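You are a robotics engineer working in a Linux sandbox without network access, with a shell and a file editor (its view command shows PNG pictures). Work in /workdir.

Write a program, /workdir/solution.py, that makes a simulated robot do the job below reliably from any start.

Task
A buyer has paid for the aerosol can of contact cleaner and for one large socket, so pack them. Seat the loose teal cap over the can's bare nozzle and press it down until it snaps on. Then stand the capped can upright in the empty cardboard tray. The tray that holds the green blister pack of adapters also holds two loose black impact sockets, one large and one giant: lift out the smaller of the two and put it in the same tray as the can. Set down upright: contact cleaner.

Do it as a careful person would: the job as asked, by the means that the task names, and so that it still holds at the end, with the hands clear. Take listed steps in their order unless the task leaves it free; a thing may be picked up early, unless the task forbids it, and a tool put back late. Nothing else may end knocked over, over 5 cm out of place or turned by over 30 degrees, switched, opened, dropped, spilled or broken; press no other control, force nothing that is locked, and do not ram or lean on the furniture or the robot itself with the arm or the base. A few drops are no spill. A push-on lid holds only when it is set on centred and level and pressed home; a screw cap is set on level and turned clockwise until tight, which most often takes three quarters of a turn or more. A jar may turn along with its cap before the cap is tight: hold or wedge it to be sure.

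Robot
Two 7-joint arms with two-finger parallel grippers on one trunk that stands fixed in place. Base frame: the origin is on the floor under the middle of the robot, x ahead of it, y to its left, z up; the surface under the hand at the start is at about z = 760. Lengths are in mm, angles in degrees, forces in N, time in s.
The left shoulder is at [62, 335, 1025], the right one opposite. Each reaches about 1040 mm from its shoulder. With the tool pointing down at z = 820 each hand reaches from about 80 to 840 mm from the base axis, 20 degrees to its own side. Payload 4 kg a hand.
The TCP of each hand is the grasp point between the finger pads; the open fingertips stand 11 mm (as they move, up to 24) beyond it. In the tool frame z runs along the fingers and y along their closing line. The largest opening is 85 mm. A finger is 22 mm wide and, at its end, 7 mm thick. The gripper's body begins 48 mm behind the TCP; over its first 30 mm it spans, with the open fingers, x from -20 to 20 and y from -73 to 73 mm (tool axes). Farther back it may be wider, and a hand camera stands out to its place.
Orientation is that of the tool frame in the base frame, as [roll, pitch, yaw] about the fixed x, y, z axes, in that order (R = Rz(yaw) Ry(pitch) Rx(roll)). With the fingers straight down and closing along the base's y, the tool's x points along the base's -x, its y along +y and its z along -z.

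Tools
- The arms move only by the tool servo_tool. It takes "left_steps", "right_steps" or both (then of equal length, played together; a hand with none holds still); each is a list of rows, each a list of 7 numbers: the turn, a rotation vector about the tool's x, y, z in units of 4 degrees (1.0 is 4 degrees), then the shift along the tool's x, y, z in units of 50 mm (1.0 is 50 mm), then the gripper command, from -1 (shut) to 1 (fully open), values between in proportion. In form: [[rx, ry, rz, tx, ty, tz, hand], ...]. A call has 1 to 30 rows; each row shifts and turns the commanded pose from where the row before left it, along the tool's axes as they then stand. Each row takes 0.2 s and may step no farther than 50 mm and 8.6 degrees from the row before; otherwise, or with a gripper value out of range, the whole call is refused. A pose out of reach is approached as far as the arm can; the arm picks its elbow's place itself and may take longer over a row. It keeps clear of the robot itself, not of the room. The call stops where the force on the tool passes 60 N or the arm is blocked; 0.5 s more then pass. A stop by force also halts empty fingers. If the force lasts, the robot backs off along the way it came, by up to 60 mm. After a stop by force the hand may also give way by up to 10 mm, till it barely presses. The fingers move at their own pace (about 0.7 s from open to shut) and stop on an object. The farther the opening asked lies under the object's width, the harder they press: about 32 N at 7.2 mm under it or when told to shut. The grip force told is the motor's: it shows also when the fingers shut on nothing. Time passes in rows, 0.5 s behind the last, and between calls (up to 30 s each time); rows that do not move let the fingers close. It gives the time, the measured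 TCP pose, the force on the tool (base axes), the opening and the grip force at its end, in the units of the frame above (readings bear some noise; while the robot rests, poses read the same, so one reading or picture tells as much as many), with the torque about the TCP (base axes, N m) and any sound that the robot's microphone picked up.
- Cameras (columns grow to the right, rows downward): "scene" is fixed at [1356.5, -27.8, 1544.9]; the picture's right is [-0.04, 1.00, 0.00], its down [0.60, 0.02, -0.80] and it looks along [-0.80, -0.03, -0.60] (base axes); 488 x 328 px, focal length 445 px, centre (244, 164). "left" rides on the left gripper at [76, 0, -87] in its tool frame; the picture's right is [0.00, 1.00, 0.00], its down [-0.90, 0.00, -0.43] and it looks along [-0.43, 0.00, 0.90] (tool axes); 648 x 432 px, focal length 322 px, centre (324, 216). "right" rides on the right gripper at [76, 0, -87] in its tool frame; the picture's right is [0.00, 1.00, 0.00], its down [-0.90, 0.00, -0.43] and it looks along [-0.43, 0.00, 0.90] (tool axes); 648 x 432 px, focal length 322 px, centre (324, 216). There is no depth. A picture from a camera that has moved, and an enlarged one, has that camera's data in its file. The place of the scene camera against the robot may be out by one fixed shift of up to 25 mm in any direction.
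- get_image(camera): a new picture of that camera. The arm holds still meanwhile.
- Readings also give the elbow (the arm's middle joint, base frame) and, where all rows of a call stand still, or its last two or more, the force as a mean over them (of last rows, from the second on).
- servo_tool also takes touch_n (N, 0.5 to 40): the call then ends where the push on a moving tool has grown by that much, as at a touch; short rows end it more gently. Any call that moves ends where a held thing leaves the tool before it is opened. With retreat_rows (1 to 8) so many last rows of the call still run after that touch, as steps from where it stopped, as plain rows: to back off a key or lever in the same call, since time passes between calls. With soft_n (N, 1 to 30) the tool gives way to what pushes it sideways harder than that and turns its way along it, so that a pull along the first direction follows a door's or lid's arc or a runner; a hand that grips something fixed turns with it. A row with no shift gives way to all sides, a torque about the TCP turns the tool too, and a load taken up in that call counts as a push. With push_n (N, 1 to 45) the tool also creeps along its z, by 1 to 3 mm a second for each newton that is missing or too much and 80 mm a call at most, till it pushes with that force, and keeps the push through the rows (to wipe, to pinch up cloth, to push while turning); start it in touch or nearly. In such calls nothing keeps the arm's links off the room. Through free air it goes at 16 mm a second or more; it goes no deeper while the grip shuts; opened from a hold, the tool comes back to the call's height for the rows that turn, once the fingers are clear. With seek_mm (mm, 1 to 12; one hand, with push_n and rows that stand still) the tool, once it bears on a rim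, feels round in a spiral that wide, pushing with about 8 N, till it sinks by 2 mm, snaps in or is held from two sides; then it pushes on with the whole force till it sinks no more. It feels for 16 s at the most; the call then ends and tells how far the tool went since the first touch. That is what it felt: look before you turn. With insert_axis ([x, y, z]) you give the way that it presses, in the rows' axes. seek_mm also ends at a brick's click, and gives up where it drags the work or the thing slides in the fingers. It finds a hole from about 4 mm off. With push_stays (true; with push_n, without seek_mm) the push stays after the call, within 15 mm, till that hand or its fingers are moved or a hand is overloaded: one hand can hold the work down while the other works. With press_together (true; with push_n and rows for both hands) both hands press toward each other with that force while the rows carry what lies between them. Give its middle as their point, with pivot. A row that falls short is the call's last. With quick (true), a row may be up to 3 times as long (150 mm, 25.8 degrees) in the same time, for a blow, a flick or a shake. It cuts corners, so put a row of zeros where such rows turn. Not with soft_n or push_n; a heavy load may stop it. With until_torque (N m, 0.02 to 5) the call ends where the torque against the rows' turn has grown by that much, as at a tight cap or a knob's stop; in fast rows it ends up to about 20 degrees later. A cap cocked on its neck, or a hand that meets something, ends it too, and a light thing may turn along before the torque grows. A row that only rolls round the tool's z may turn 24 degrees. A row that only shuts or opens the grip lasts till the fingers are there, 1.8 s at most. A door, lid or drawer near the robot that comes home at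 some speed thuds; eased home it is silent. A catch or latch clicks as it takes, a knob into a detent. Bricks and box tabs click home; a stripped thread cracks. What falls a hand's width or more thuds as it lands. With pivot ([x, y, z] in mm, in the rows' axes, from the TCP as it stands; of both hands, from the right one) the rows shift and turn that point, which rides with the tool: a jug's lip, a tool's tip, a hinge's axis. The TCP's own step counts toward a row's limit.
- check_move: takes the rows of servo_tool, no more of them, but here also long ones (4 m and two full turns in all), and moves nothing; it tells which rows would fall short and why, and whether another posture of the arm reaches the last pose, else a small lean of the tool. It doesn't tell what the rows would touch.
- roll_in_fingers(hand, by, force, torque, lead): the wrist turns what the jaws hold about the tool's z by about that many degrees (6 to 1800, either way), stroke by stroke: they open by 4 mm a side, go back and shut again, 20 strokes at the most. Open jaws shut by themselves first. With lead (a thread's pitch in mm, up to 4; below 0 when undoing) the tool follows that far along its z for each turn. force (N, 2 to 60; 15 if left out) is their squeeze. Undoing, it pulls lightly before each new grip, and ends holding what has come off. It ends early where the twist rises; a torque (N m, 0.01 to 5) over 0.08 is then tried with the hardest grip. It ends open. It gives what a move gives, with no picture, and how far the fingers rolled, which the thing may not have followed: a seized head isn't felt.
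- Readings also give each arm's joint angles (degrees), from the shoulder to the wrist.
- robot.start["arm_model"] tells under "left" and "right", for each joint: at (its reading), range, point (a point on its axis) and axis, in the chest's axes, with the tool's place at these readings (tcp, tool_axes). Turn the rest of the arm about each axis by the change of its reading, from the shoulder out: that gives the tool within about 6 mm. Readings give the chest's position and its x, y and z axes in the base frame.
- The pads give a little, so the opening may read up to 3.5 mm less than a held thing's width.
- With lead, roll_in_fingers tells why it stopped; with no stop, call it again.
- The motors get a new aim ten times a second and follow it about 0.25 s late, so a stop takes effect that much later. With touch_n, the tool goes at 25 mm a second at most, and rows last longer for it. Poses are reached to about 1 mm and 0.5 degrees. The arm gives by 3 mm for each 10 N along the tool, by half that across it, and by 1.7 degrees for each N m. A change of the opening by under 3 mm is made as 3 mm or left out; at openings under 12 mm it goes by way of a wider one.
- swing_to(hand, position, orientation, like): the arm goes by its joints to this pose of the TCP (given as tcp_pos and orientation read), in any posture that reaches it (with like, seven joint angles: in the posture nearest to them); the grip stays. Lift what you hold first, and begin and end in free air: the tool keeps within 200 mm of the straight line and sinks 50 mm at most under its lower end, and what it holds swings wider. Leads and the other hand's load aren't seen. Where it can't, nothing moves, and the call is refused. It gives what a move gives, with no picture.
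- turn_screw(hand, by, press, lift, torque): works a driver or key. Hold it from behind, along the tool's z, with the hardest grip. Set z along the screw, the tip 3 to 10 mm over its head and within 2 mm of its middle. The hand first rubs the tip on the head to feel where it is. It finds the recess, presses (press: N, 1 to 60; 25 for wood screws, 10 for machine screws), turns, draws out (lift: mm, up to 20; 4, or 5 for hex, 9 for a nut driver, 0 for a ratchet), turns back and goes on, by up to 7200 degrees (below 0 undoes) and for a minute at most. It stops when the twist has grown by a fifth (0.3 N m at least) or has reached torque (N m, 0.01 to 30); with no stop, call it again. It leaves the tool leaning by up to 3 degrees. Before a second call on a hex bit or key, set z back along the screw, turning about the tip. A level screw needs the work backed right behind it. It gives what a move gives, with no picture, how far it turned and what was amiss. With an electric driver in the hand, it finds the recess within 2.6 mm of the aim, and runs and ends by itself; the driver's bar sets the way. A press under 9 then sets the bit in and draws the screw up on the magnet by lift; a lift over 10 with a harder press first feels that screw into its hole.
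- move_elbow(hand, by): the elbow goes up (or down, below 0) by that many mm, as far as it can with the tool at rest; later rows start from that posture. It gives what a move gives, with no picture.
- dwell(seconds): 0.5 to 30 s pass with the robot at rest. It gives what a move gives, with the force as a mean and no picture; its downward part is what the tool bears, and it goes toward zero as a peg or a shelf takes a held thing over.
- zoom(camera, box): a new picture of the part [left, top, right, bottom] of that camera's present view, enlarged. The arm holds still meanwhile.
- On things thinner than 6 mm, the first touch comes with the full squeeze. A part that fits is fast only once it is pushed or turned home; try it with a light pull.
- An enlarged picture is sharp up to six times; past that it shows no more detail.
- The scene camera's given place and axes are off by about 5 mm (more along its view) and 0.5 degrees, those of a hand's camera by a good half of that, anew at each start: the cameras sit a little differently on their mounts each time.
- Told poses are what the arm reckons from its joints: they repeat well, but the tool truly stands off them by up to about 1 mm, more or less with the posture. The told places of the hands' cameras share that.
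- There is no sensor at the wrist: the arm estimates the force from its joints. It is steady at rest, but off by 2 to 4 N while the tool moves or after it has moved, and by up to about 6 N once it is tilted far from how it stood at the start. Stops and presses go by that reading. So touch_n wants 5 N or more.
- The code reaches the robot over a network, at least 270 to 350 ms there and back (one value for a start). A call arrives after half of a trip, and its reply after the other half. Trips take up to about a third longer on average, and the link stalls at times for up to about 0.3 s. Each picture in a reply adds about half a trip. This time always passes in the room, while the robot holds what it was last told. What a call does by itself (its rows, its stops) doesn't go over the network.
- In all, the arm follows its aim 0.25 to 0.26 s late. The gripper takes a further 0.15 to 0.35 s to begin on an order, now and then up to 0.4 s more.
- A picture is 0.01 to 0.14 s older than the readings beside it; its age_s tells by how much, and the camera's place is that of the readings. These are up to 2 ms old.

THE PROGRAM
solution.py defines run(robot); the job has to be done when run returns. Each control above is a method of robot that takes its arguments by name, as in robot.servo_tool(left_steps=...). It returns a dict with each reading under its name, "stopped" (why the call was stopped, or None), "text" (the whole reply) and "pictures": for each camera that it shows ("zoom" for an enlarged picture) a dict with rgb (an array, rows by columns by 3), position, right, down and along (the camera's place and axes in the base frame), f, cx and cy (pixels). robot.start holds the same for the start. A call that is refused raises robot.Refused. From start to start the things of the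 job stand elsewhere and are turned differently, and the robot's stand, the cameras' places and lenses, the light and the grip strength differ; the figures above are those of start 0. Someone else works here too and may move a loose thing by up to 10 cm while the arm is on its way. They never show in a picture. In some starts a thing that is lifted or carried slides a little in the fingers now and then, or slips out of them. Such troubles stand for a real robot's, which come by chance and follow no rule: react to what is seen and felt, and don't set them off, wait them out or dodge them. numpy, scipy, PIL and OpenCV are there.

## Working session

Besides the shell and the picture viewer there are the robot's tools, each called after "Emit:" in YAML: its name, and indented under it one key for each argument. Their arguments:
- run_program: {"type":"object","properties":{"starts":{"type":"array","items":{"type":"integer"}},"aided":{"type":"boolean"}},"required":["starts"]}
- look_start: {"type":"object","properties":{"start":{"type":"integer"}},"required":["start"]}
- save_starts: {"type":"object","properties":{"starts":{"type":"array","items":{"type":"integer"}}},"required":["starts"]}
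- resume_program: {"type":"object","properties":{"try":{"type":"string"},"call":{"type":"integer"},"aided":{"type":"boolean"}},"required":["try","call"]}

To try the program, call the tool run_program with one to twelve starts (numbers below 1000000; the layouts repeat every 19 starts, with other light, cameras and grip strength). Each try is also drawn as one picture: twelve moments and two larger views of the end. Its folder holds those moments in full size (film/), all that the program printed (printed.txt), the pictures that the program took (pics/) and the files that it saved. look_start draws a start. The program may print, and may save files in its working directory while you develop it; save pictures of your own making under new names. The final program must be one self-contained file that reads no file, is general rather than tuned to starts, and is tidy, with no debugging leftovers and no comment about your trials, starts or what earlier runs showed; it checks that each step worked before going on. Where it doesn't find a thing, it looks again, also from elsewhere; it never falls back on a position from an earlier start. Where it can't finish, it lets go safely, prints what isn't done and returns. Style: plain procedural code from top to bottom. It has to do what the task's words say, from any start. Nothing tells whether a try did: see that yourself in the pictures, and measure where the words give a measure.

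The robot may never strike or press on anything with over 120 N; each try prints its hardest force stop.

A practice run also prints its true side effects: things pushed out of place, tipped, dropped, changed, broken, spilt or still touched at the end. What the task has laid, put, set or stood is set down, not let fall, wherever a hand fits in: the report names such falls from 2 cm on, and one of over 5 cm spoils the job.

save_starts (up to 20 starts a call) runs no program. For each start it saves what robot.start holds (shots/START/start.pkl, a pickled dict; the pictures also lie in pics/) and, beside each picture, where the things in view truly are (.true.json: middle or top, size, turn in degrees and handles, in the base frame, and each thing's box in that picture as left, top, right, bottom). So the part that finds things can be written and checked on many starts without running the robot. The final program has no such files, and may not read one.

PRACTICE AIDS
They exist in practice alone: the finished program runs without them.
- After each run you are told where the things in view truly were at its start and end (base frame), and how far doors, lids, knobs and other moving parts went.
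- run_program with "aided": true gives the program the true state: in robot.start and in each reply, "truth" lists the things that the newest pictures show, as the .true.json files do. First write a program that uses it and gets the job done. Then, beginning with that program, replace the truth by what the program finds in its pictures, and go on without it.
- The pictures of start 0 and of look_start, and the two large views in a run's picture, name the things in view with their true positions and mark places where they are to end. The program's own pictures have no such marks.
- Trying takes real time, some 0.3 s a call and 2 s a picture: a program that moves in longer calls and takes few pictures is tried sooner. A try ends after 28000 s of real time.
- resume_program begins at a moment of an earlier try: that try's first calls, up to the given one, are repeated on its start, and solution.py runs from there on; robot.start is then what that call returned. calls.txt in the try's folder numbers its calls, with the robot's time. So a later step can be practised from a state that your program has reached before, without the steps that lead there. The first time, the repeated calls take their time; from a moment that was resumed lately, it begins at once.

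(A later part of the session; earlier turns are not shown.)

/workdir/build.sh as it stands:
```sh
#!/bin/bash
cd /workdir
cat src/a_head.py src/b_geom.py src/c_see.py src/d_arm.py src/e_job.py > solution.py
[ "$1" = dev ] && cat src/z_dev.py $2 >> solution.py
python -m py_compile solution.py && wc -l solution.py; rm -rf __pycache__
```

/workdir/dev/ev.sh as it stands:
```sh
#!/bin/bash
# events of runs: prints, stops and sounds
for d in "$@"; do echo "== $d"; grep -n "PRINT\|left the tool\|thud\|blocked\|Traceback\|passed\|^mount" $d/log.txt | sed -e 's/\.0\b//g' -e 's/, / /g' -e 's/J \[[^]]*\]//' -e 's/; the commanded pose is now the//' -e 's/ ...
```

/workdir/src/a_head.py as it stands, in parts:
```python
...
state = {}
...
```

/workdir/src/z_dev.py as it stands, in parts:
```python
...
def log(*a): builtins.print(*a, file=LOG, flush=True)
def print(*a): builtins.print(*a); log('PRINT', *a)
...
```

Emit:
run_program:
  starts: [504,514,515,517,526,528,531,533]
  aided: true

```text
start 504: the program ran to its end; ended at 228 s after 125 calls; force stops 0; side effects: none; picture: runs/032_start504/film.png
truly, at the start (base frame, mm): contact cleaner can middle [701.0, -176.0, 841.0], turned -89.0 degrees; sold tray top [750.0, -360.0, 764.0], turned -90.0 degrees; large impact socket middle [587.0, 225.0, 792.0], turned -52.0 degrees; sliding t-bar middle [554.0, 134.0, 838.0], turned 175.0 degrees; sliding head middle [567.0, 133.0, 838.0], slid to 0.0 (shut -171.0, open 197.0); drive adapter middle [637.0, 101.0, 827.0], turned -6.0 degrees; impact socket middle [547.0, 66.0, 795.0], turned -17.0 degrees; socket middle [487.0, 80.0, 796.0], turned -86.0 degrees; impact socket middle [520.0, 5.0, 796.0], turned -4.0 degrees; impact socket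 middle [598.0, 86.0, 790.0], turned -59.0 degrees; impact socket middle [637.0, 36.0, 794.0], turned -26.0 degrees; lid middle [460.0, -350.0, 783.0], turned -90.0 degrees; socket middle [418.0, 61.0, 794.0], turned -21.0 degrees; impact socket middle [613.0, -26.0, 794.0], turned -57.0 degrees; heavy socket tray middle [551.0, 18.0, 790.0], turned -90.0 degrees; drive adapter middle [676.0, 113.0, 810.0], turned -77.0 degrees
truly, at the end (base frame, mm): contact cleaner can middle [806.0, -361.0, 844.0], turned -120.0 degrees; sold tray top [750.0, -360.0, 764.0], turned -90.0 degrees; large impact socket middle [672.0, -400.0, 792.0], turned -116.0 degrees; lid middle [806.0, -361.0, 916.0], turned -106.0 degrees; sliding head middle [567.0, 133.0, 838.0], slid to 0.0 (shut -171.0, open 197.0); sliding t-bar middle [554.0, 134.0, 838.0], turned 175.0 degrees; drive adapter middle [637.0, 101.0, 827.0], turned -6.0 degrees; drive adapter middle [676.0, 113.0, 810.0], turned -77.0 degrees; impact socket middle [598.0, 86.0, 790.0], turned -59.0 degrees; impact socket middle [547.0, 66.0, 795.0], turned -17.0 degrees; impact socket middle [637.0, 36.0, 794.0], turned -26.0 degrees; sold tray middle [750.0, -360.0, 787.0], turned -90.0 degrees; flat screwdriver middle [867.0, 185.0, 873.0], turned 3.0 degrees; impact socket middle [679.0, 74.0, 789.0], turned -77.0 degrees; socket middle [487.0, 80.0, 796.0], turned -86.0 degrees; flat screwdriver middle [847.0, 182.0, 841.0], turned 3.0 degrees
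truly, parts that move: sliding head slides from -171 (shut) to 197 (open) mm: 0 at the start, 0 to 0 on the way, 0 at the end
Done: the capped can and the large socket stand in the tray.

start 514: the program ran to its end; ended at 231 s after 124 calls; force stops 0; side effects: none; picture: runs/032_start514/film.png
truly, at the start (base frame, mm): contact cleaner can middle [457.0, -213.0, 841.0], turned -17.0 degrees; sold tray top [750.0, -310.0, 764.0], turned -90.0 degrees; large impact socket middle [587.0, 275.0, 792.0], turned -52.0 degrees; lid middle [460.0, -300.0, 783.0], turned -90.0 degrees; impact socket middle [520.0, 55.0, 796.0], turned -4.0 degrees; sliding head middle [567.0, 183.0, 838.0], slid to 0.0 (shut -171.0, open 197.0); sliding t-bar middle [554.0, 184.0, 838.0], turned 175.0 degrees; impact socket middle [613.0, 24.0, 794.0], turned -57.0 degrees; drive adapter middle [637.0, 151.0, 827.0], turned -6.0 degrees; impact socket middle [547.0, 116.0, 795.0], turned -17.0 degrees; impact socket middle [430.0, 36.0, 794.0], turned -34.0 degrees; impact socket middle [637.0, 86.0, 794.0], turned -26.0 degrees; socket middle [487.0, 130.0, 796.0], turned -86.0 degrees; heavy socket tray middle [551.0, 68.0, 790.0], turned -90.0 degrees; impact socket middle [598.0, 136.0, 790.0], turned -59.0 degrees; socket middle [418.0, 111.0, 794.0], turned -21.0 degrees
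truly, at the end (base frame, mm): contact cleaner can middle [797.0, -308.0, 844.0], turned -80.0 degrees; sold tray top [750.0, -310.0, 764.0], turned -90.0 degrees; large impact socket middle [673.0, -271.0, 792.0], turned -105.0 degrees; lid middle [797.0, -308.0, 916.0], turned -172.0 degrees; sliding head middle [567.0, 183.0, 838.0], slid to 0.0 (shut -171.0, open 197.0); sliding t-bar middle [554.0, 184.0, 838.0], turned 175.0 degrees; drive adapter middle [637.0, 151.0, 827.0], turned -6.0 degrees; impact socket middle [637.0, 86.0, 794.0], turned -26.0 degrees; impact socket middle [547.0, 116.0, 795.0], turned -17.0 degrees; drive adapter middle [676.0, 163.0, 810.0], turned -77.0 degrees; impact socket middle [598.0, 136.0, 790.0], turned -59.0 degrees; impact socket middle [613.0, 24.0, 794.0], turned -57.0 degrees; sold tray middle [750.0, -310.0, 787.0], turned -90.0 degrees; impact socket middle [520.0, 55.0, 796.0], turned -4.0 degrees; impact socket middle [679.0, 124.0, 789.0], turned -77.0 degrees; socket middle [487.0, 130.0, 796.0], turned -86.0 degrees
truly, parts that move: sliding head slides from -171 (shut) to 197 (open) mm: 0 at the start, 0 to 0 on the way, 0 at the end
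Done: the capped can and the large socket stand in the tray.

start 515: the program ran to its end; ended at 240 s after 131 calls; force stops 0; side effects: none; picture: runs/032_start515/film.png
truly, at the start (base frame, mm): contact cleaner can middle [499.0, -78.0, 841.0], turned 40.0 degrees; sold tray top [800.0, -260.0, 764.0], turned -90.0 degrees; large impact socket middle [637.0, 325.0, 792.0], turned -52.0 degrees; lid middle [510.0, -250.0, 783.0], turned -90.0 degrees; impact socket middle [480.0, 86.0, 794.0], turned -34.0 degrees; socket middle [468.0, 161.0, 794.0], turned -21.0 degrees; impact socket middle [570.0, 105.0, 796.0], turned -4.0 degrees; socket middle [537.0, 180.0, 796.0], turned -86.0 degrees; sliding t-bar middle [604.0, 234.0, 838.0], turned 175.0 degrees; impact socket middle [597.0, 166.0, 795.0], turned -17.0 degrees; sliding head middle [617.0, 233.0, 838.0], slid to 0.0 (shut -171.0, open 197.0); heavy socket tray middle [601.0, 118.0, 790.0], turned -90.0 degrees
truly, at the end (base frame, mm): contact cleaner can middle [853.0, -260.0, 844.0], turned -25.0 degrees; sold tray top [800.0, -260.0, 764.0], turned -90.0 degrees; large impact socket middle [720.0, -221.0, 792.0], turned 89.0 degrees; lid middle [853.0, -260.0, 916.0], turned -135.0 degrees; sliding head middle [617.0, 233.0, 838.0], slid to 0.0 (shut -171.0, open 197.0); sliding t-bar middle [604.0, 234.0, 838.0], turned 175.0 degrees; drive adapter middle [687.0, 201.0, 827.0], turned -6.0 degrees; impact socket middle [570.0, 105.0, 796.0], turned -4.0 degrees; impact socket middle [597.0, 166.0, 795.0], turned -17.0 degrees; impact socket middle [663.0, 74.0, 794.0], turned -57.0 degrees; socket middle [537.0, 180.0, 796.0], turned -86.0 degrees; sold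 tray middle [800.0, -260.0, 787.0], turned -90.0 degrees; impact socket middle [687.0, 136.0, 794.0], turned -26.0 degrees; impact socket middle [648.0, 186.0, 790.0], turned -59.0 degrees; impact socket middle [480.0, 86.0, 794.0], turned -34.0 degrees; heavy socket tray middle [601.0, 118.0, 790.0], turned -90.0 degrees
truly, parts that move: sliding head slides from -171 (shut) to 197 (open) mm: 0 at the start, 0 to 0 on the way, 0 at the end
Done: the capped can and the large socket stand in the tray.

start 517: the program ran to its end; ended at 239 s after 129 calls; force stops 0; side effects: none; picture: runs/032_start517/film.png
truly, at the start (base frame, mm): contact cleaner can middle [524.0, -252.0, 841.0], turned -136.0 degrees; sold tray top [850.0, -360.0, 764.0], turned -90.0 degrees; large impact socket middle [687.0, 225.0, 792.0], turned -52.0 degrees; socket middle [518.0, 61.0, 794.0], turned -21.0 degrees; impact socket middle [530.0, -14.0, 794.0], turned -34.0 degrees; socket middle [587.0, 80.0, 796.0], turned -86.0 degrees; sliding t-bar middle [654.0, 134.0, 838.0], turned 175.0 degrees; sliding head middle [667.0, 133.0, 838.0], slid to 0.0 (shut -171.0, open 197.0); impact socket middle [620.0, 5.0, 796.0], turned -4.0 degrees; impact socket middle [647.0, 66.0, 795.0], turned -17.0 degrees; heavy socket tray middle [651.0, 18.0, 790.0], turned -90.0 degrees; giant impact socket middle [611.0, 264.0, 806.0], turned -122.0 degrees; drive adapter middle [737.0, 101.0, 827.0], turned -6.0 degrees; lid middle [560.0, -350.0, 783.0], turned -90.0 degrees; impact socket middle [698.0, 86.0, 790.0], turned -59.0 degrees; impact socket middle [713.0, -26.0, 794.0], turned -57.0 degrees
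truly, at the end (base frame, mm): contact cleaner can middle [897.0, -359.0, 844.0], turned 170.0 degrees; sold tray top [850.0, -360.0, 764.0], turned -90.0 degrees; large impact socket middle [771.0, -402.0, 792.0], turned -105.0 degrees; lid middle [897.0, -359.0, 916.0], turned -103.0 degrees; sliding t-bar middle [654.0, 134.0, 838.0], turned 175.0 degrees; sliding head middle [667.0, 133.0, 838.0], slid to 0.0 (shut -171.0, open 197.0); drive adapter middle [737.0, 101.0, 827.0], turned -6.0 degrees; socket middle [587.0, 80.0, 796.0], turned -86.0 degrees; impact socket middle [647.0, 66.0, 795.0], turned -17.0 degrees; sold tray middle [850.0, -360.0, 787.0], turned -90.0 degrees; socket middle [518.0, 61.0, 794.0], turned -21.0 degrees; impact socket middle [620.0, 5.0, 796.0], turned -4.0 degrees; impact socket middle [698.0, 86.0, 790.0], turned -59.0 degrees; impact socket middle [530.0, -14.0, 794.0], turned -34.0 degrees; giant impact socket middle [611.0, 264.0, 806.0], turned -122.0 degrees; impact socket middle [737.0, 36.0, 794.0], turned -26.0 degrees
truly, parts that move: sliding head slides from -171 (shut) to 197 (open) mm: 0 at the start, 0 to 0 on the way, 0 at the end
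Done: the capped can and the large socket stand in the tray.

start 526: the program ran to its end; ended at 279 s after 159 calls; force stops 0; side effects: none; picture: runs/032_start526/film.png
truly, at the start (base frame, mm): contact cleaner can middle [410.0, -85.0, 841.0], turned -79.0 degrees; sold tray top [750.0, -260.0, 764.0], turned -90.0 degrees; large impact socket middle [587.0, 325.0, 792.0], turned -52.0 degrees; impact socket middle [430.0, 86.0, 794.0], turned -34.0 degrees; impact socket middle [520.0, 105.0, 796.0], turned -4.0 degrees; socket middle [418.0, 161.0, 794.0], turned -21.0 degrees; socket middle [487.0, 180.0, 796.0], turned -86.0 degrees; sliding t-bar middle [554.0, 234.0, 838.0], turned 175.0 degrees; sliding head middle [567.0, 233.0, 838.0], slid to 0.0 (shut -171.0, open 197.0); impact socket middle [547.0, 166.0, 795.0], turned -17.0 degrees; lid middle [460.0, -250.0, 783.0], turned -90.0 degrees; heavy socket tray middle [551.0, 118.0, 790.0], turned -90.0 degrees; drive adapter middle [637.0, 201.0, 827.0], turned -6.0 degrees; impact socket middle [613.0, 74.0, 794.0], turned -57.0 degrees; impact socket middle [598.0, 186.0, 790.0], turned -59.0 degrees; impact socket middle [637.0, 136.0, 794.0], turned -26.0 degrees
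truly, at the end (base frame, mm): contact cleaner can middle [806.0, -263.0, 844.0], turned -152.0 degrees; sold tray top [750.0, -260.0, 764.0], turned -90.0 degrees; large impact socket middle [675.0, -221.0, 792.0], turned 86.0 degrees; lid middle [806.0, -263.0, 916.0], turned -137.0 degrees; drive adapter middle [637.0, 201.0, 827.0], turned -6.0 degrees; sliding head middle [567.0, 233.0, 838.0], slid to 0.0 (shut -171.0, open 197.0); sliding t-bar middle [554.0, 234.0, 838.0], turned 175.0 degrees; impact socket middle [613.0, 74.0, 794.0], turned -57.0 degrees; impact socket middle [637.0, 136.0, 794.0], turned -26.0 degrees; impact socket middle [520.0, 105.0, 796.0], turned -4.0 degrees; impact socket middle [547.0, 166.0, 795.0], turned -17.0 degrees; sold tray middle [750.0, -260.0, 787.0], turned -90.0 degrees; impact socket middle [598.0, 186.0, 790.0], turned -59.0 degrees; drive adapter middle [676.0, 212.0, 810.0], turned -77.0 degrees; impact socket middle [699.0, 63.0, 794.0], turned -71.0 degrees; impact socket middle [707.0, 130.0, 791.0], turned -55.0 degrees
truly, parts that move: sliding head slides from -171 (shut) to 197 (open) mm: 0 at the start, 0 to 0 on the way, 0 at the end
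Trying again: the can slid in the fingers
Done: the capped can and the large socket stand in the tray.

start 528: the program ran to its end; ended at 238 s after 135 calls; force stops 0; side effects: none; picture: runs/032_start528/film.png
truly, at the start (base frame, mm): contact cleaner can middle [436.0, -146.0, 841.0], turned 27.0 degrees; sold tray top [750.0, -310.0, 764.0], turned -90.0 degrees; large impact socket middle [587.0, 275.0, 792.0], turned -52.0 degrees; sliding head middle [567.0, 183.0, 838.0], slid to 0.0 (shut -171.0, open 197.0); sliding t-bar middle [554.0, 184.0, 838.0], turned 175.0 degrees; impact socket middle [520.0, 55.0, 796.0], turned -4.0 degrees; drive adapter middle [637.0, 151.0, 827.0], turned -6.0 degrees; impact socket middle [613.0, 24.0, 794.0], turned -57.0 degrees; impact socket middle [547.0, 116.0, 795.0], turned -17.0 degrees; socket middle [487.0, 130.0, 796.0], turned -86.0 degrees; impact socket middle [637.0, 86.0, 794.0], turned -26.0 degrees; impact socket middle [430.0, 36.0, 794.0], turned -34.0 degrees; lid middle [460.0, -300.0, 783.0], turned -90.0 degrees; heavy socket tray middle [551.0, 68.0, 790.0], turned -90.0 degrees; impact socket middle [598.0, 136.0, 790.0], turned -59.0 degrees; socket middle [418.0, 111.0, 794.0], turned -21.0 degrees
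truly, at the end (base frame, mm): contact cleaner can middle [804.0, -310.0, 844.0], turned -43.0 degrees; sold tray top [750.0, -310.0, 764.0], turned -90.0 degrees; large impact socket middle [670.0, -270.0, 792.0], turned 87.0 degrees; lid middle [804.0, -310.0, 916.0], turned -144.0 degrees; sliding head middle [567.0, 183.0, 838.0], slid to 0.0 (shut -171.0, open 197.0); sliding t-bar middle [554.0, 184.0, 838.0], turned 175.0 degrees; drive adapter middle [637.0, 151.0, 827.0], turned -6.0 degrees; impact socket middle [547.0, 116.0, 795.0], turned -17.0 degrees; impact socket middle [637.0, 86.0, 794.0], turned -26.0 degrees; drive adapter middle [676.0, 163.0, 810.0], turned -77.0 degrees; impact socket middle [598.0, 136.0, 790.0], turned -59.0 degrees; impact socket middle [613.0, 24.0, 794.0], turned -57.0 degrees; impact socket middle [520.0, 55.0, 796.0], turned -4.0 degrees; sold tray middle [750.0, -310.0, 787.0], turned -90.0 degrees; impact socket middle [679.0, 124.0, 789.0], turned -77.0 degrees; socket middle [487.0, 130.0, 796.0], turned -86.0 degrees
truly, parts that move: sliding head slides from -171 (shut) to 197 (open) mm: 0 at the start, 0 to 0 on the way, 0 at the end
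Done: the capped can and the large socket stand in the tray.

start 531: the program ran to its end; ended at 452 s after 259 calls; force stops 0; side effects: none; picture: runs/032_start531/film.png
truly, at the start (base frame, mm): contact cleaner can middle [616.0, -212.0, 841.0], turned 135.0 degrees; sold tray top [850.0, -360.0, 764.0], turned -90.0 degrees; large impact socket middle [687.0, 225.0, 792.0], turned -52.0 degrees; impact socket middle [530.0, -14.0, 794.0], turned -34.0 degrees; socket middle [518.0, 61.0, 794.0], turned -21.0 degrees; impact socket middle [620.0, 5.0, 796.0], turned -4.0 degrees; socket middle [587.0, 80.0, 796.0], turned -86.0 degrees; sliding t-bar middle [654.0, 134.0, 838.0], turned 175.0 degrees; sliding head middle [667.0, 133.0, 838.0], slid to 0.0 (shut -171.0, open 197.0); impact socket middle [647.0, 66.0, 795.0], turned -17.0 degrees; heavy socket tray middle [651.0, 18.0, 790.0], turned -90.0 degrees; drive adapter middle [737.0, 101.0, 827.0], turned -6.0 degrees; impact socket middle [713.0, -26.0, 794.0], turned -57.0 degrees; impact socket middle [698.0, 86.0, 790.0], turned -59.0 degrees; impact socket middle [737.0, 36.0, 794.0], turned -26.0 degrees; extension bar middle [694.0, 122.0, 774.0], turned 178.0 degrees
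truly, at the end (base frame, mm): contact cleaner can middle [906.0, -359.0, 844.0], turned 98.0 degrees; sold tray top [850.0, -360.0, 764.0], turned -90.0 degrees; large impact socket middle [772.0, -401.0, 792.0], turned -105.0 degrees; lid middle [906.0, -359.0, 916.0], turned -99.0 degrees; sliding t-bar middle [654.0, 134.0, 838.0], turned 175.0 degrees; sliding head middle [667.0, 133.0, 838.0], slid to 0.0 (shut -171.0, open 197.0); drive adapter middle [737.0, 101.0, 827.0], turned -6.0 degrees; socket middle [587.0, 80.0, 796.0], turned -86.0 degrees; impact socket middle [647.0, 66.0, 795.0], turned -17.0 degrees; sold tray middle [850.0, -360.0, 787.0], turned -90.0 degrees; socket middle [518.0, 61.0, 794.0], turned -21.0 degrees; impact socket middle [620.0, 5.0, 796.0], turned -4.0 degrees; impact socket middle [698.0, 86.0, 790.0], turned -59.0 degrees; giant impact socket middle [611.0, 264.0, 806.0], turned -122.0 degrees; impact socket middle [530.0, -14.0, 794.0], turned -34.0 degrees; impact socket middle [737.0, 36.0, 794.0], turned -26.0 degrees
truly, parts that move: sliding head slides from -171 (shut) to 197 (open) mm: 0 at the start, 0 to 0 on the way, 0 at the end
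Trying again: the held thing slipped out
Trying again: the can slid in the fingers
Trying again: the can slid in the fingers
Trying again: the held thing slipped out
Done: the capped can and the large socket stand in the tray.

start 533: the program ran to its end; ended at 485 s after 259 calls; force stops 0; side effects: none; picture: runs/032_start533/film.png
truly, at the start (base frame, mm): contact cleaner can middle [457.0, -213.0, 841.0], turned -17.0 degrees; sold tray top [750.0, -310.0, 764.0], turned -90.0 degrees; large impact socket middle [587.0, 275.0, 792.0], turned -52.0 degrees; lid middle [460.0, -300.0, 783.0], turned -90.0 degrees; socket middle [418.0, 111.0, 794.0], turned -21.0 degrees; impact socket middle [430.0, 36.0, 794.0], turned -34.0 degrees; socket middle [487.0, 130.0, 796.0], turned -86.0 degrees; impact socket middle [520.0, 55.0, 796.0], turned -4.0 degrees; sliding t-bar middle [554.0, 184.0, 838.0], turned 175.0 degrees; sliding head middle [567.0, 183.0, 838.0], slid to 0.0 (shut -171.0, open 197.0); impact socket middle [547.0, 116.0, 795.0], turned -17.0 degrees; heavy socket tray middle [551.0, 69.0, 790.0], turned -90.0 degrees; drive adapter middle [637.0, 151.0, 827.0], turned -6.0 degrees; impact socket middle [613.0, 24.0, 794.0], turned -57.0 degrees; impact socket middle [598.0, 136.0, 790.0], turned -59.0 degrees; impact socket middle [637.0, 86.0, 794.0], turned -26.0 degrees
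truly, at the end (base frame, mm): contact cleaner can middle [802.0, -312.0, 844.0], turned -76.0 degrees; sold tray top [751.0, -320.0, 764.0], turned -87.0 degrees; large impact socket middle [671.0, -271.0, 792.0], turned 140.0 degrees; lid middle [802.0, -312.0, 916.0], turned -178.0 degrees; sliding head middle [567.0, 183.0, 838.0], slid to 0.0 (shut -171.0, open 197.0); sliding t-bar middle [554.0, 184.0, 838.0], turned 175.0 degrees; drive adapter middle [637.0, 151.0, 827.0], turned -6.0 degrees; impact socket middle [637.0, 86.0, 794.0], turned -26.0 degrees; impact socket middle [547.0, 116.0, 795.0], turned -17.0 degrees; drive adapter middle [676.0, 163.0, 810.0], turned -77.0 degrees; impact socket middle [598.0, 136.0, 790.0], turned -59.0 degrees; impact socket middle [613.0, 24.0, 794.0], turned -57.0 degrees; impact socket middle [520.0, 55.0, 796.0], turned -4.0 degrees; sold tray middle [751.0, -320.0, 787.0], turned -87.0 degrees; impact socket middle [679.0, 124.0, 789.0], turned -77.0 degrees; socket middle [487.0, 130.0, 796.0], turned -86.0 degrees
truly, parts that move: sliding head slides from -171 (shut) to 197 (open) mm: 0 at the start, 0 to 0 on the way, 0 at the end; pliers handle turns from 0 (shut) to 32 (open) degrees: 0.8 at the start, 0.8 to 0.8 on the way, 0.8 at the end
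Trying again: the socket isn't where it was seen
Trying again: the held thing slipped out
Trying again: the held thing slipped out
Trying again: the held thing slipped out
Trying again: the held thing slipped out
Done: the capped can and the large socket stand in the tray.
```

```bash
cd /workdir && dev/ev.sh runs/032_start533 runs/032_start531 | cut -c1-150; grep -n "truth tray" runs/032_start533/log.txt; grep -c " pop" runs/032*/log.txt | tr '\n' ' '; for f in runs/032*/log.txt; do grep -E "^    t[0-9]" $f | grep -B1 -A1 -m1 " snap" | sed -e 's/J \[[^]]*\]//' | awk '{printf "z=%s Fz=%s gap=%s/%s %s | ", $5,$11,$13,$14, ($0~/snap/?" SNAP":"")}' | tr -d ']'; echo; done
```

```text
== runs/032_start533
161:PRINT Trying again: the socket isn't where it was seen
180: t239.3 r [537.9 -139.4 876.8] [88.5 0.3] F [0.1 -0.4 0.4] gap 48.5 0 el 1357 the held thing left the tool 
182:PRINT Trying again: the held thing slipped out
203: t269.8 r [545.7 -137.2 875.7] [86.6 -0.2] F [-0.7 0.7 -0.2] gap 48.5 0.1 el 1347 the held thing left the tool 
205:PRINT Trying again: the held thing slipped out
225: t298 r [523.3 -123.3 874.7] [76.3 -0.3] F [0 -0.6 -1.9] gap 48.5 0 el 1351 the held thing left the tool 
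229:PRINT Trying again: the held thing slipped out
255: t338.1 r [568.5 -390 868.1] [45.8 0.4] F [0.8 -0.8 -1.1] gap 48.5 0 el 1346 the held thing left the tool 
257:PRINT Trying again: the held thing slipped out
366:PRINT Done: the capped can and the large socket stand in the tray.
367:mount {'left': array([0.86991804 1.69181966 0. ]) 'right': array([-0.15542492 1.06334094 -1.01122331])} clock 484.1
== runs/032_start531
29: t38.4 r [555.3 -264 992] [8.7 0.1] F [-0.9 -0.4 -0.9] gap 58.4 0.2 el 1395 the held thing left the tool thud
31:PRINT Trying again: the held thing slipped out
96:PRINT Trying again: the can slid in the fingers
125:PRINT Trying again: the can slid in the fingers
259: t327.4 r [670.3 -267.6 875.3] [35.2 10.1] F [-0.9 -0.1 0] gap 48.4 0 el 1327 the held thing left the tool 
261:PRINT Trying again: the held thing slipped out
353:PRINT Done: the capped can and the large socket stand in the tray.
354:mount {'left': array([-2.45771976 1.06501451 0. ]) 'right': array([2.09498094 1.24460611 1.57671632])} clock 451.3
2:        truth tray [ 750. -310.  764.] tilt None yaw -90.0
227:        truth tray [ 752. -319.  764.] tilt None yaw -87.0
runs/032_start504/log.txt:0 runs/032_start514/log.txt:0 runs/032_start515/log.txt:0 runs/032_start517/log.txt:0 runs/032_start526/log.txt:0 runs/032_start528/log.txt:0 runs/032_start531/log.txt:0 runs/032_start533/log.txt:0 z=922.5 Fz=2.0 gap=65.9/38.0  | z=921.3 Fz=17.1 gap=65.9/37.4  SNAP | z=921.1 Fz=1.2 gap=85.3/0.0  | 
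z=964.9 Fz=-1.9 gap=60.5/14.5  | z=920.1 Fz=-4.6 gap=65.2/38.9  SNAP | z=921.6 Fz=-2.4 gap=84.8/0.0  | 
z=920.4 Fz=3.1 gap=64.8/39.2  | z=919.4 Fz=23.7 gap=64.8/39.8  SNAP | z=919.4 Fz=-0.7 gap=85.1/0.0  | 
z=921.9 Fz=1.7 gap=65.3/26.2  | z=917.2 Fz=16.8 gap=64.6/26.2  SNAP | z=917.3 Fz=0.5 gap=84.8/0.1  | 
z=922.2 Fz=0.6 gap=64.9/34.6  | z=920.6 Fz=23.5 gap=64.9/34.9  SNAP | z=920.9 Fz=-0.6 gap=84.8/0.1  | 
z=917.2 Fz=1.1 gap=64.8/29.2  | z=912.5 Fz=18.6 gap=64.8/29.5  SNAP | z=912.7 Fz=0.7 gap=85.0/0.1  | 
z=920.6 Fz=-0.6 gap=65.6/36.4  | z=919.2 Fz=16.6 gap=65.6/37.1  SNAP | z=919.3 Fz=-0.8 gap=85.2/0.1  | 
z=922.6 Fz=0.0 gap=65.9/40.0  | z=921.3 Fz=23.3 gap=65.9/40.4  SNAP | z=921.4 Fz=-1.3 gap=85.1/0.3  | 
```

View /workdir/runs/032_start533/film.png

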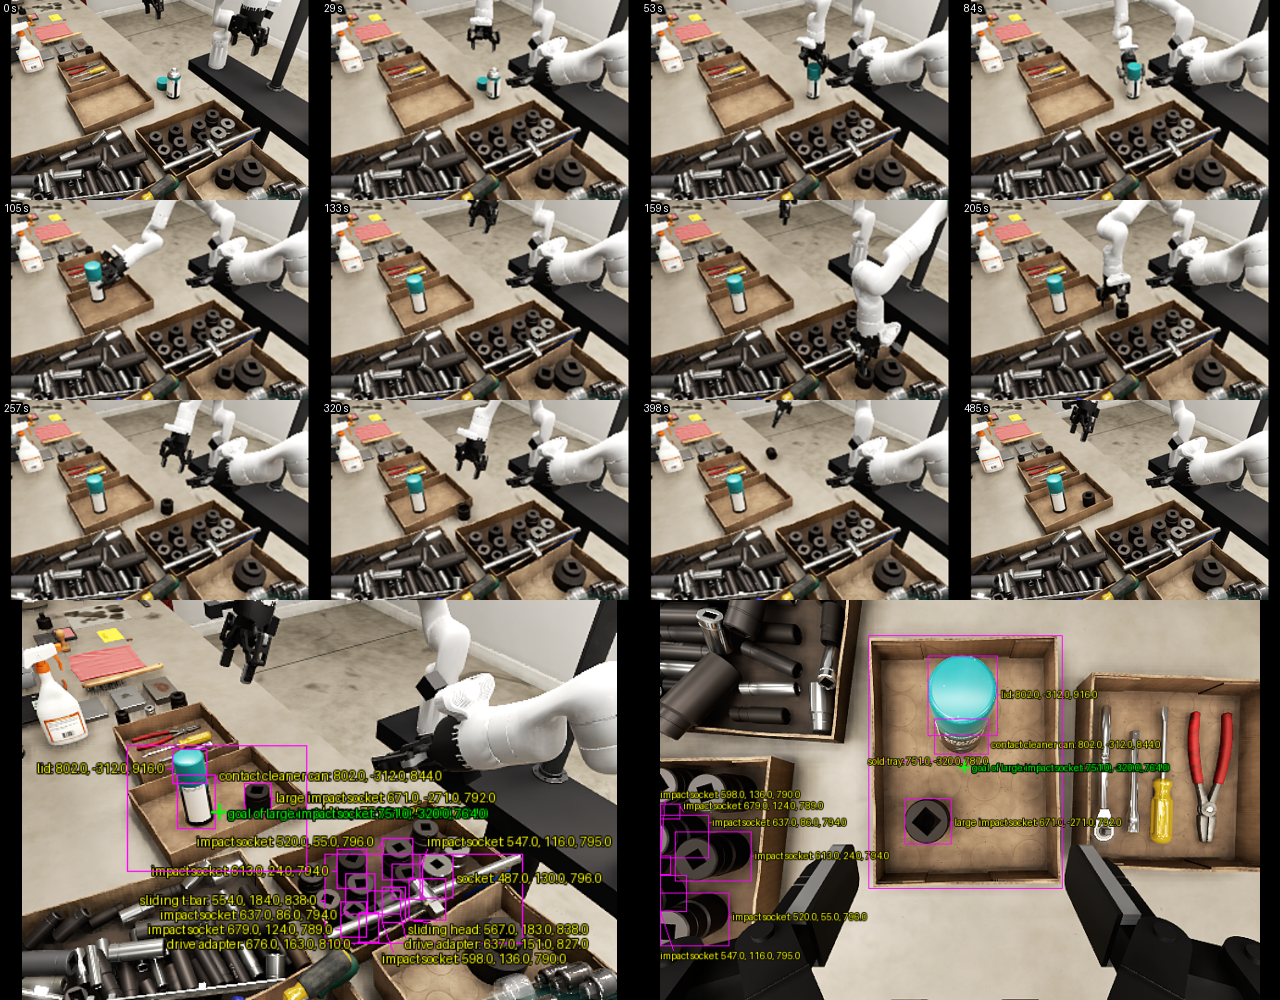

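```bash
cd /workdir && sed -n '168,260p' runs/032_start533/log.txt | grep -vE "find_|least_tilt|place_for|roomiest" | sed -e 's/J \[[^]]*\]//' | tr -d , | cut -c1-125 | grep -E "truth|gap (4|5|6)|carry"; echo; grep -E "gap (5|6)[0-9]" runs/032_start533/log.txt | tail -12 | sed -e 's/J \[[^]]*\]//' | tr -d , | cut -c1-110
```

```text
    t237.0 r [537.9 -138.6 805.3] [88.5 -0.2] F [0.3 -2.3 3.6] gap 58.0 38.1  el 1328  
    t239.3 r [537.9 -139.4 876.8] [88.5 0.3] F [0.1 -0.4 0.4] gap 48.5 0.0  el 1357  the held thing left the tool; the comman
        truth sock [ 546. -136.  788.] tilt 0 yaw 152.0
    t267.6 r [545.7 -136.8 803.6] [86.7 -0.3] F [-1.5 -0.2 0.1] gap 59.7 41.0  el 1317  
    t269.8 r [545.7 -137.2 875.7] [86.6 -0.2] F [-0.7 0.7 -0.2] gap 48.5 0.1  el 1347  the held thing left the tool; the comm
        truth sock [ 522. -123.  788.] tilt 0 yaw 146.0
    t295.6 r [523.1 -123.1 802.7] [76.3 -0.2] F [-1.3 1.3 -0.4] gap 59.3 40.3  el 1320  
    t298.0 r [523.3 -123.3 874.7] [76.3 -0.3] F [0.0 -0.6 -1.9] gap 48.5 0.0  el 1351  the held thing left the tool; the comm
        truth can [ 802. -312.  844.] tilt 0 yaw -76.0
        truth tray [ 752. -319.  764.] tilt None yaw -87.0
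        truth sock [ 650. -161.  791.] tilt 177 yaw -9.0
        truth sock [ 653. -161.  788.] tilt 180 yaw -12.0
        truth lid [ 802. -312.  916.] tilt 0 yaw -178.0
    t334.3 r [653.9 -159.8 796.1] [95.0 0.3] F [-2.3 -0.4 3.2] gap 58.0 38.4  el 1236  
    t335.9 r [653.6 -159.2 867.7] [95.0 -0.1] F [-1.4 -0.8 -7.0] gap 58.0 38.2  el 1264  
        truth sock [ 654. -160.  860.] tilt 180 yaw -12.0
    t338.1 r [568.5 -390.0 868.1] [45.8 0.4] F [0.8 -0.8 -1.1] gap 48.5 0.0  el 1346  the held thing left the tool; the comma
        truth sock [ 649. -314.  794.] tilt 92 yaw -87.0

    t372.1 r [648.7 -313.5 871.3] [1.1 0.0] F [0.1 -2.0 -8.3] gap 58.7 40.1  el 1304  
    t376.1 r [469.9 -650.0 872.6] [-105.1 -0.0] F [-1.9 1.1 -7.8] gap 58.7 40.7  el 1356  
    t382.6 r [470.8 -650.3 796.8] [-105.1 -0.0] F [-0.8 0.4 -5.7] gap 58.7 40.5  el 1325 : the force on the to
    t417.2 r [458.4 -646.2 791.3] [-105.3 55.0] F [-0.7 -2.5 -1.6] gap 59.7 40.7  el 1180  
    t420.4 r [441.7 -707.6 801.7] [-105.3 -35.1] F [-8.5 -1.2 23.9] gap 58.0 38.7  el 1214  
    t421.8 r [441.7 -708.6 801.5] [-105.3 -35.1] F [-4.7 1.4 0.9] gap 58.0 39.1  el 1214  the force on the too
    t423.3 r [441.6 -708.7 801.5] [-105.2 -35.3] F [-2.9 0.5 -0.2] gap 58.0 39.3  el 1213  the force on the to
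    t456.5 r [433.3 -737.2 802.9] [-45.5 0.1] F [0.5 -1.2 1.1] gap 58.0 39.0  el 1310  
    t458.6 r [432.9 -735.9 874.5] [-45.4 0.0] F [-1.2 0.4 -8.8] gap 58.0 38.8  el 1340  
    t462.2 r [673.9 -271.3 875.9] [5.7 0.5] F [-1.1 -0.7 -6.7] gap 58.0 38.9  el 1293  
    t463.2 r [670.6 -271.1 874.3] [6.2 -0.2] F [-0.1 -1.7 -7.7] gap 58.0 39.2  el 1292  
    t469.4 r [670.7 -271.1 806.5] [6.2 -0.1] F [0.1 -1.6 -5.3] gap 58.0 38.8  el 1264 : the force on the tool 
```

```bash
cd /workdir && cat > dev/t25.py <<'EOF'
import glob,re,collections,numpy as np
seen={}
for d in sorted(glob.glob('runs/0[123]*_start*')):
    try: t=open(d+'/log.txt').read()
    except: continue
    if 'FORCED' in t and 'FORCED release' not in t: continue
    seen[d]=t
C=collections.Counter(); N=collections.Counter(); ev=[]
for d,t in seen.items():
    prev={}
    for l in t.splitlines():
        m=re.match(r'\s+t([\d.]+) ([lr]) \[(.*?)\] \[(.*?)\].* gap ([\d.]+) ([\d.]+)',l)
        if not m: continue
        h=m[2]; p=np.array(eval(m[3])); gap=float(m[5]); f=float(m[6]); tilt=eval(m[4])[1]
        if h in prev and prev[h][2]>8 and prev[h][1]<68 and np.linalg.norm(p-prev[h][0])>15:
            kind='can' if tilt>60 else 'sock' if prev[h][1]<60.3 else 'cap'
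            dp=p-prev[h][0]; ph='across' if np.hypot(*dp[:2])>15 else 'up' if dp[2]>0 else 'down'
            N[kind,h,ph]+=1
            if 'left the tool' in l or f<2: C[kind,h,ph]+=1; ev.append((d[5:],kind,h,ph))
        prev[h]=(p,gap,f)
for k in sorted(N): print(k,C[k],'/',N[k])
print([e[0] for e in ev if e[2]=='l' and e[3]=='across'])
print(collections.Counter(e[0].split('start')[1] for e in ev))
print(len({d.split('start')[1] for d in seen}))
EOF
python dev/t25.py
```

```text
('can', 'r', 'across') 0 / 343
('can', 'r', 'down') 0 / 79
('can', 'r', 'up') 0 / 94
('cap', 'r', 'across') 2 / 129
('cap', 'r', 'down') 0 / 66
('cap', 'r', 'up') 0 / 64
('sock', 'l', 'across') 3 / 51
('sock', 'l', 'down') 3 / 82
('sock', 'l', 'up') 8 / 59
('sock', 'r', 'across') 6 / 69
('sock', 'r', 'down') 0 / 86
('sock', 'r', 'up') 8 / 71
['010_start13', '015_start13', '015_start15']
Counter({'13': 5, '18': 4, '51': 4, '533': 4, '534': 3, '1': 2, '531': 2, '15': 1, '19': 1, '21': 1, '52': 1, '501': 1, '537': 1})
48
```

```bash
cd /workdir && for r in 010_start13 015_start13 015_start15; do echo == $r; grep -B3 -A6 "l \[.*left the tool" runs/$r/log.txt | sed -e 's/J \[[^]]*\]//' | tr -d , | cut -c1-125 | grep -E "truth sock| l \[" | head -12; grep "truth sock" runs/$r/log.txt | tail -1; tail -2 runs/$r/printed.txt; done
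```

```text
== 010_start13
    t282.1 l [588.2 325.1 808.4] [114.0 10.1] F [-2.8 -1.4 2.4] gap 58.0 25.9  el 1310  
    t284.2 l [588.6 325.2 938.8] [114.1 10.3] F [-1.2 0.1 -7.1] gap 58.0 26.1  el 1356  
        truth sock [588. 325. 922.] tilt 0 yaw -52.0
    t289.3 l [479.5 -162.5 940.5] [-35.8 10.1] F [-0.4 -1.3 0.7] gap 40.5 0.1  el 1309  the held thing left the tool; the com
        truth sock [ 484. -172.  790.] tilt 92 yaw 175.0
    t291.1 l [479.5 -162.6 940.6] [-35.7 10.2] F [0.0 -1.2 0.7] gap 85.1 0.0  el 1310  
        truth sock [ 484. -172.  790.] tilt 92 yaw 175.0
Trying again: the held thing slipped out
Stopped: the large socket isn't to be seen. Not done: lift the socket out; put the socket in the tray; check the tray.
== 015_start13
    t156.0 l [587.4 325.9 808.0] [112.5 10.2] F [-0.4 1.4 1.4] gap 58.0 24.6  el 1312  
    t158.0 l [587.5 326.2 925.1] [112.6 10.1] F [-0.5 0.2 -8.7] gap 58.0 24.6  el 1353  
        truth sock [587. 325. 909.] tilt 1 yaw -52.0
    t162.7 l [486.5 -131.8 926.2] [-26.9 10.0] F [-1.2 0.3 1.2] gap 48.3 0.0  el 1319  the held thing left the tool; the comm
        truth sock [ 379. -150.  790.] tilt 178 yaw 51.0
    t164.5 l [486.2 -131.7 926.0] [-26.7 10.1] F [-1.2 0.4 0.7] gap 85.1 0.0  el 1320  
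        truth sock [ 377. -151.  788.] tilt 180 yaw 49.0
    t166.1 l [475.3 -126.5 995.6] [-26.8 10.1] F [-0.3 -1.8 0.2] gap 85.1 0.1  el 1343  
    t170.0 l [600.9 109.7 1118.6] [-85.0 55.2] F [2.9 -0.9 0.8] gap 85.1 0.0  el 1259  
        truth sock [ 676. -217.  792.] tilt 0 yaw -60.0
Trying again: the held thing slipped out
Done: the capped can and the large socket stand in the tray.
== 015_start15
    t144.2 l [586.9 273.9 807.3] [-61.2 10.1] F [-1.3 -1.0 1.3] gap 59.3 25.5  el 1318  
    t146.1 l [586.4 274.4 924.4] [-61.2 9.8] F [0.3 1.2 -8.7] gap 58.5 25.5  el 1363  
        truth sock [586. 276. 907.] tilt 2 yaw -50.0
    t149.8 l [471.5 -221.2 927.7] [-53.8 10.4] F [-0.9 1.2 -0.3] gap 48.3 0.2  el 1285  the held thing left the tool; the com
        truth sock [ 301. -200.  664.] tilt 108 yaw -87.0
    t151.4 l [471.5 -221.3 928.0] [-53.8 10.4] F [-0.9 1.2 -0.6] gap 85.1 0.0  el 1283  thud thud thud
        truth sock [ -483. -1119.    34.] tilt 95 yaw -71.0
    t152.8 l [464.2 -210.4 996.6] [-53.8 10.4] F [1.0 0.4 -0.9] gap 85.1 0.0  el 1306  
        truth sock [ -494. -1756.    30.] tilt 92 yaw 70.0
        truth sock [-1744. -2360.    30.] tilt 92 yaw -137.0
Trying again: the thing isn't where it was seen
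Stopped: it didn't work in 16 tries. Not done: put the socket in the tray; check the tray.
```

```bash
cd /workdir && cat > dev/f5.py <<'EOF'
# pretends once per hand that the socket is hemmed in
_free = free_if_hemmed_in; _once = set()
def free_if_hemmed_in(hand, socket, pic, ground):
    if hand not in _once:
        _once.add(hand); state["blocked"] += [(socket, 0), (socket, 90)]; log('FORCED hemmed', hand)
    _free(hand, socket, pic, ground)
EOF
./build.sh dev dev/f5.py
```

```text
1375 solution.py
```

Emit:
run_program:
  starts: [516,520]
  aided: true

```text
start 516: the program ran to its end; ended at 363 s after 193 calls; force stops 0; side effects: none; picture: runs/033_start516/film.png
truly, at the start (base frame, mm): contact cleaner can middle [465.0, -119.0, 841.0], turned -89.0 degrees; sold tray top [750.0, -260.0, 764.0], turned -90.0 degrees; large impact socket middle [587.0, 325.0, 792.0], turned -52.0 degrees; impact socket middle [430.0, 86.0, 794.0], turned -34.0 degrees; impact socket middle [520.0, 105.0, 796.0], turned -4.0 degrees; socket middle [418.0, 161.0, 794.0], turned -21.0 degrees; socket middle [487.0, 180.0, 796.0], turned -86.0 degrees; sliding t-bar middle [554.0, 234.0, 838.0], turned 175.0 degrees; sliding head middle [567.0, 233.0, 838.0], slid to 0.0 (shut -171.0, open 197.0); impact socket middle [547.0, 166.0, 795.0], turned -17.0 degrees; heavy socket tray middle [551.0, 118.0, 790.0], turned -90.0 degrees; drive adapter middle [637.0, 201.0, 827.0], turned -6.0 degrees; impact socket middle [613.0, 74.0, 794.0], turned -57.0 degrees; impact socket middle [598.0, 186.0, 790.0], turned -59.0 degrees; impact socket middle [637.0, 136.0, 794.0], turned -26.0 degrees; extension bar middle [594.0, 222.0, 774.0],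 turned 178.0 degrees
truly, at the end (base frame, mm): contact cleaner can middle [807.0, -262.0, 844.0], turned -164.0 degrees; sold tray top [750.0, -260.0, 764.0], turned -90.0 degrees; large impact socket middle [669.0, -220.0, 792.0], turned -97.0 degrees; lid middle [807.0, -262.0, 916.0], turned -167.0 degrees; sliding t-bar middle [554.0, 234.0, 838.0], turned 175.0 degrees; impact socket middle [613.0, 74.0, 794.0], turned -57.0 degrees; impact socket middle [637.0, 136.0, 794.0], turned -26.0 degrees; impact socket middle [520.0, 105.0, 796.0], turned -4.0 degrees; impact socket middle [547.0, 166.0, 795.0], turned -17.0 degrees; sold tray middle [750.0, -260.0, 787.0], turned -90.0 degrees; impact socket middle [598.0, 186.0, 790.0], turned -59.0 degrees; drive adapter middle [676.0, 213.0, 810.0], turned -77.0 degrees; impact socket middle [699.0, 63.0, 794.0], turned -71.0 degrees; impact socket middle [707.0, 130.0, 791.0], turned -55.0 degrees; impact socket middle [679.0, 174.0, 789.0], turned -77.0 degrees; socket middle [487.0, 180.0, 796.0], turned -86.0 degrees
truly, parts that move: sliding head slides from -171 (shut) to 197 (open) mm: 0 at the start, 0 to 0 on the way, 0 at the end
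Trying again: the can slid in the fingers
Trying again: the socket was hemmed in
Trying again: the socket was hemmed in
Done: the capped can and the large socket stand in the tray.

start 520: the program ran to its end; ended at 304 s after 153 calls; force stops 0; side effects: none; picture: runs/033_start520/film.png
truly, at the start (base frame, mm): contact cleaner can middle [571.0, -400.0, 841.0], turned 74.0 degrees; sold tray top [850.0, -310.0, 764.0], turned -90.0 degrees; large impact socket middle [687.0, 275.0, 792.0], turned -52.0 degrees; impact socket middle [530.0, 36.0, 794.0], turned -34.0 degrees; socket middle [518.0, 111.0, 794.0], turned -21.0 degrees; impact socket middle [620.0, 55.0, 796.0], turned -4.0 degrees; socket middle [587.0, 130.0, 796.0], turned -86.0 degrees; sliding t-bar middle [654.0, 184.0, 838.0], turned 175.0 degrees; sliding head middle [667.0, 183.0, 838.0], slid to 0.0 (shut -171.0, open 197.0); impact socket middle [647.0, 116.0, 795.0], turned -17.0 degrees; lid middle [560.0, -300.0, 783.0], turned -90.0 degrees; heavy socket tray middle [651.0, 68.0, 790.0], turned -90.0 degrees; impact socket middle [713.0, 24.0, 794.0], turned -57.0 degrees; drive adapter middle [737.0, 151.0, 827.0], turned -6.0 degrees; impact socket middle [698.0, 136.0, 790.0], turned -59.0 degrees
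truly, at the end (base frame, mm): contact cleaner can middle [901.0, -314.0, 844.0], turned 42.0 degrees; sold tray top [850.0, -310.0, 764.0], turned -90.0 degrees; large impact socket middle [771.0, -273.0, 792.0], turned -136.0 degrees; lid middle [901.0, -314.0, 916.0], turned 176.0 degrees; sliding t-bar middle [654.0, 184.0, 838.0], turned 175.0 degrees; sliding head middle [667.0, 183.0, 838.0], slid to 0.0 (shut -171.0, open 197.0); socket middle [587.0, 130.0, 796.0], turned -86.0 degrees; drive adapter middle [737.0, 151.0, 827.0], turned -6.0 degrees; impact socket middle [647.0, 116.0, 795.0], turned -17.0 degrees; impact socket middle [620.0, 55.0, 796.0], turned -4.0 degrees; socket middle [518.0, 111.0, 794.0], turned -21.0 degrees; impact socket middle [530.0, 36.0, 794.0], turned -34.0 degrees; sold tray middle [850.0, -310.0, 787.0], turned -90.0 degrees; impact socket middle [698.0, 136.0, 790.0], turned -59.0 degrees; heavy socket tray middle [651.0, 68.0, 790.0], turned -90.0 degrees; impact socket middle [737.0, 86.0, 794.0], turned -26.0 degrees
truly, parts that move: sliding head slides from -171 (shut) to 197 (open) mm: 0 at the start, 0 to 0 on the way, 0 at the end
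Trying again: the socket was hemmed in
Trying again: the socket was hemmed in
Done: the capped can and the large socket stand in the tray.
```

```bash
cd /workdir && for r in 516 520; do echo == $r; grep -A13 "FORCED hemmed" runs/033_start$r/log.txt | grep -vE "find_|least" | sed -e 's/J \[[^]]*\]//' | tr -d , | cut -c1-118 | grep -E "truth sock|force|FORCED|gap 0"; done
```

```text
== 516
FORCED hemmed left
    t228.2 l [555.5 325.0 984.6] [-1.4 25.0] F [1.9 1.7 0.0] gap 0.0 28.6  el 1428  
    t230.4 l [586.5 324.0 985.0] [38.2 -0.4] F [1.0 1.7 0.3] gap 0.0 28.6  el 1374  
    t232.2 l [587.1 324.4 863.7] [38.0 -0.3] F [1.4 1.6 0.6] gap 0.0 28.0  el 1343  
    t235.5 l [586.8 324.2 828.8] [38.0 -0.6] F [1.7 1.4 1.4] gap 0.0 28.2  el 1329  
    t238.5 l [615.6 328.7 829.5] [38.0 -0.4] F [-2.7 0.0 2.4] gap 0.0 24.5  el 1313  
        truth sock [613. 328. 792.] tilt 0 yaw -52.0
    t240.2 l [616.4 329.6 985.2] [38.1 -0.2] F [1.1 2.3 0.2] gap 0.0 28.1  el 1358  
FORCED hemmed right
    t293.7 r [648.9 -80.4 986.2] [23.5 25.2] F [-0.1 -0.4 0.6] gap 0.0 28.1  el 1384  
    t295.8 r [679.0 -65.7 985.1] [57.4 0.3] F [2.0 -0.7 1.5] gap 0.0 28.2  el 1238  
    t297.5 r [679.2 -64.3 860.0] [57.4 0.3] F [1.7 -1.0 1.2] gap 0.0 27.7  el 1234  
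        truth sock [650. -65. 788.] tilt 0 yaw -33.0
    t300.7 r [679.4 -65.3 824.1] [57.4 0.3] F [1.2 -0.1 0.3] gap 0.0 28.5  el 1222  
        truth sock [596. -63. 788.] tilt 0 yaw -33.0
    t304.4 r [639.7 -69.9 824.6] [57.4 -0.1] F [2.4 -0.7 2.0] gap 0.0 28.6  el 1262  
    t306.4 r [639.8 -70.3 985.3] [57.4 0.2] F [1.2 -0.8 1.7] gap 0.0 28.2  el 1298  
== 520
FORCED hemmed left
    t167.7 l [655.1 277.9 985.2] [-5.6 25.0] F [0.5 2.1 -0.2] gap 0.0 34.0  el 1401  
    t170.1 l [685.6 275.4 983.9] [38.7 0.1] F [0.0 1.8 -0.9] gap 0.0 34.0  el 1304  
    t171.7 l [685.7 275.8 865.2] [38.6 0.1] F [1.4 1.9 0.5] gap 0.0 33.5  el 1282  
    t175.2 l [685.3 275.3 827.7] [38.6 0.1] F [1.9 0.7 0.0] gap 0.0 33.3  el 1268  
    t178.3 l [714.3 281.0 828.3] [38.6 0.0] F [-0.3 0.2 -1.0] gap 0.0 32.0  el 1241  
        truth sock [711. 280. 792.] tilt 0 yaw -51.0
    t180.5 l [715.0 281.2 985.6] [38.7 0.1] F [0.7 0.2 -0.2] gap 0.0 34.2  el 1270  
FORCED hemmed right
    t239.1 r [608.2 -133.9 985.0] [20.1 25.1] F [2.5 1.3 0.4] gap 0.0 33.8  el 1407  
    t241.4 r [638.8 -121.5 985.4] [-17.9 0.1] F [-0.3 1.7 -0.2] gap 0.0 33.7  el 1310  
    t243.2 r [639.9 -123.4 859.4] [-18.3 -0.2] F [1.1 1.1 -0.3] gap 0.0 33.2  el 1283  
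    t247.3 r [640.3 -122.6 824.7] [-18.3 -0.1] F [1.3 0.9 1.4] gap 0.0 34.0  el 1268  
    t251.2 r [605.8 -145.8 825.3] [-18.3 0.0] F [4.0 3.3 1.1] gap 0.0 33.6  el 1299  
        truth sock [ 609. -145.  788.] tilt 0 yaw 163.0
    t253.7 r [605.1 -145.5 983.6] [-18.3 0.2] F [-0.7 2.0 -0.4] gap 0.0 33.7  el 1344  
        truth sock [ 607. -146.  788.] tilt 0 yaw 163.0
```

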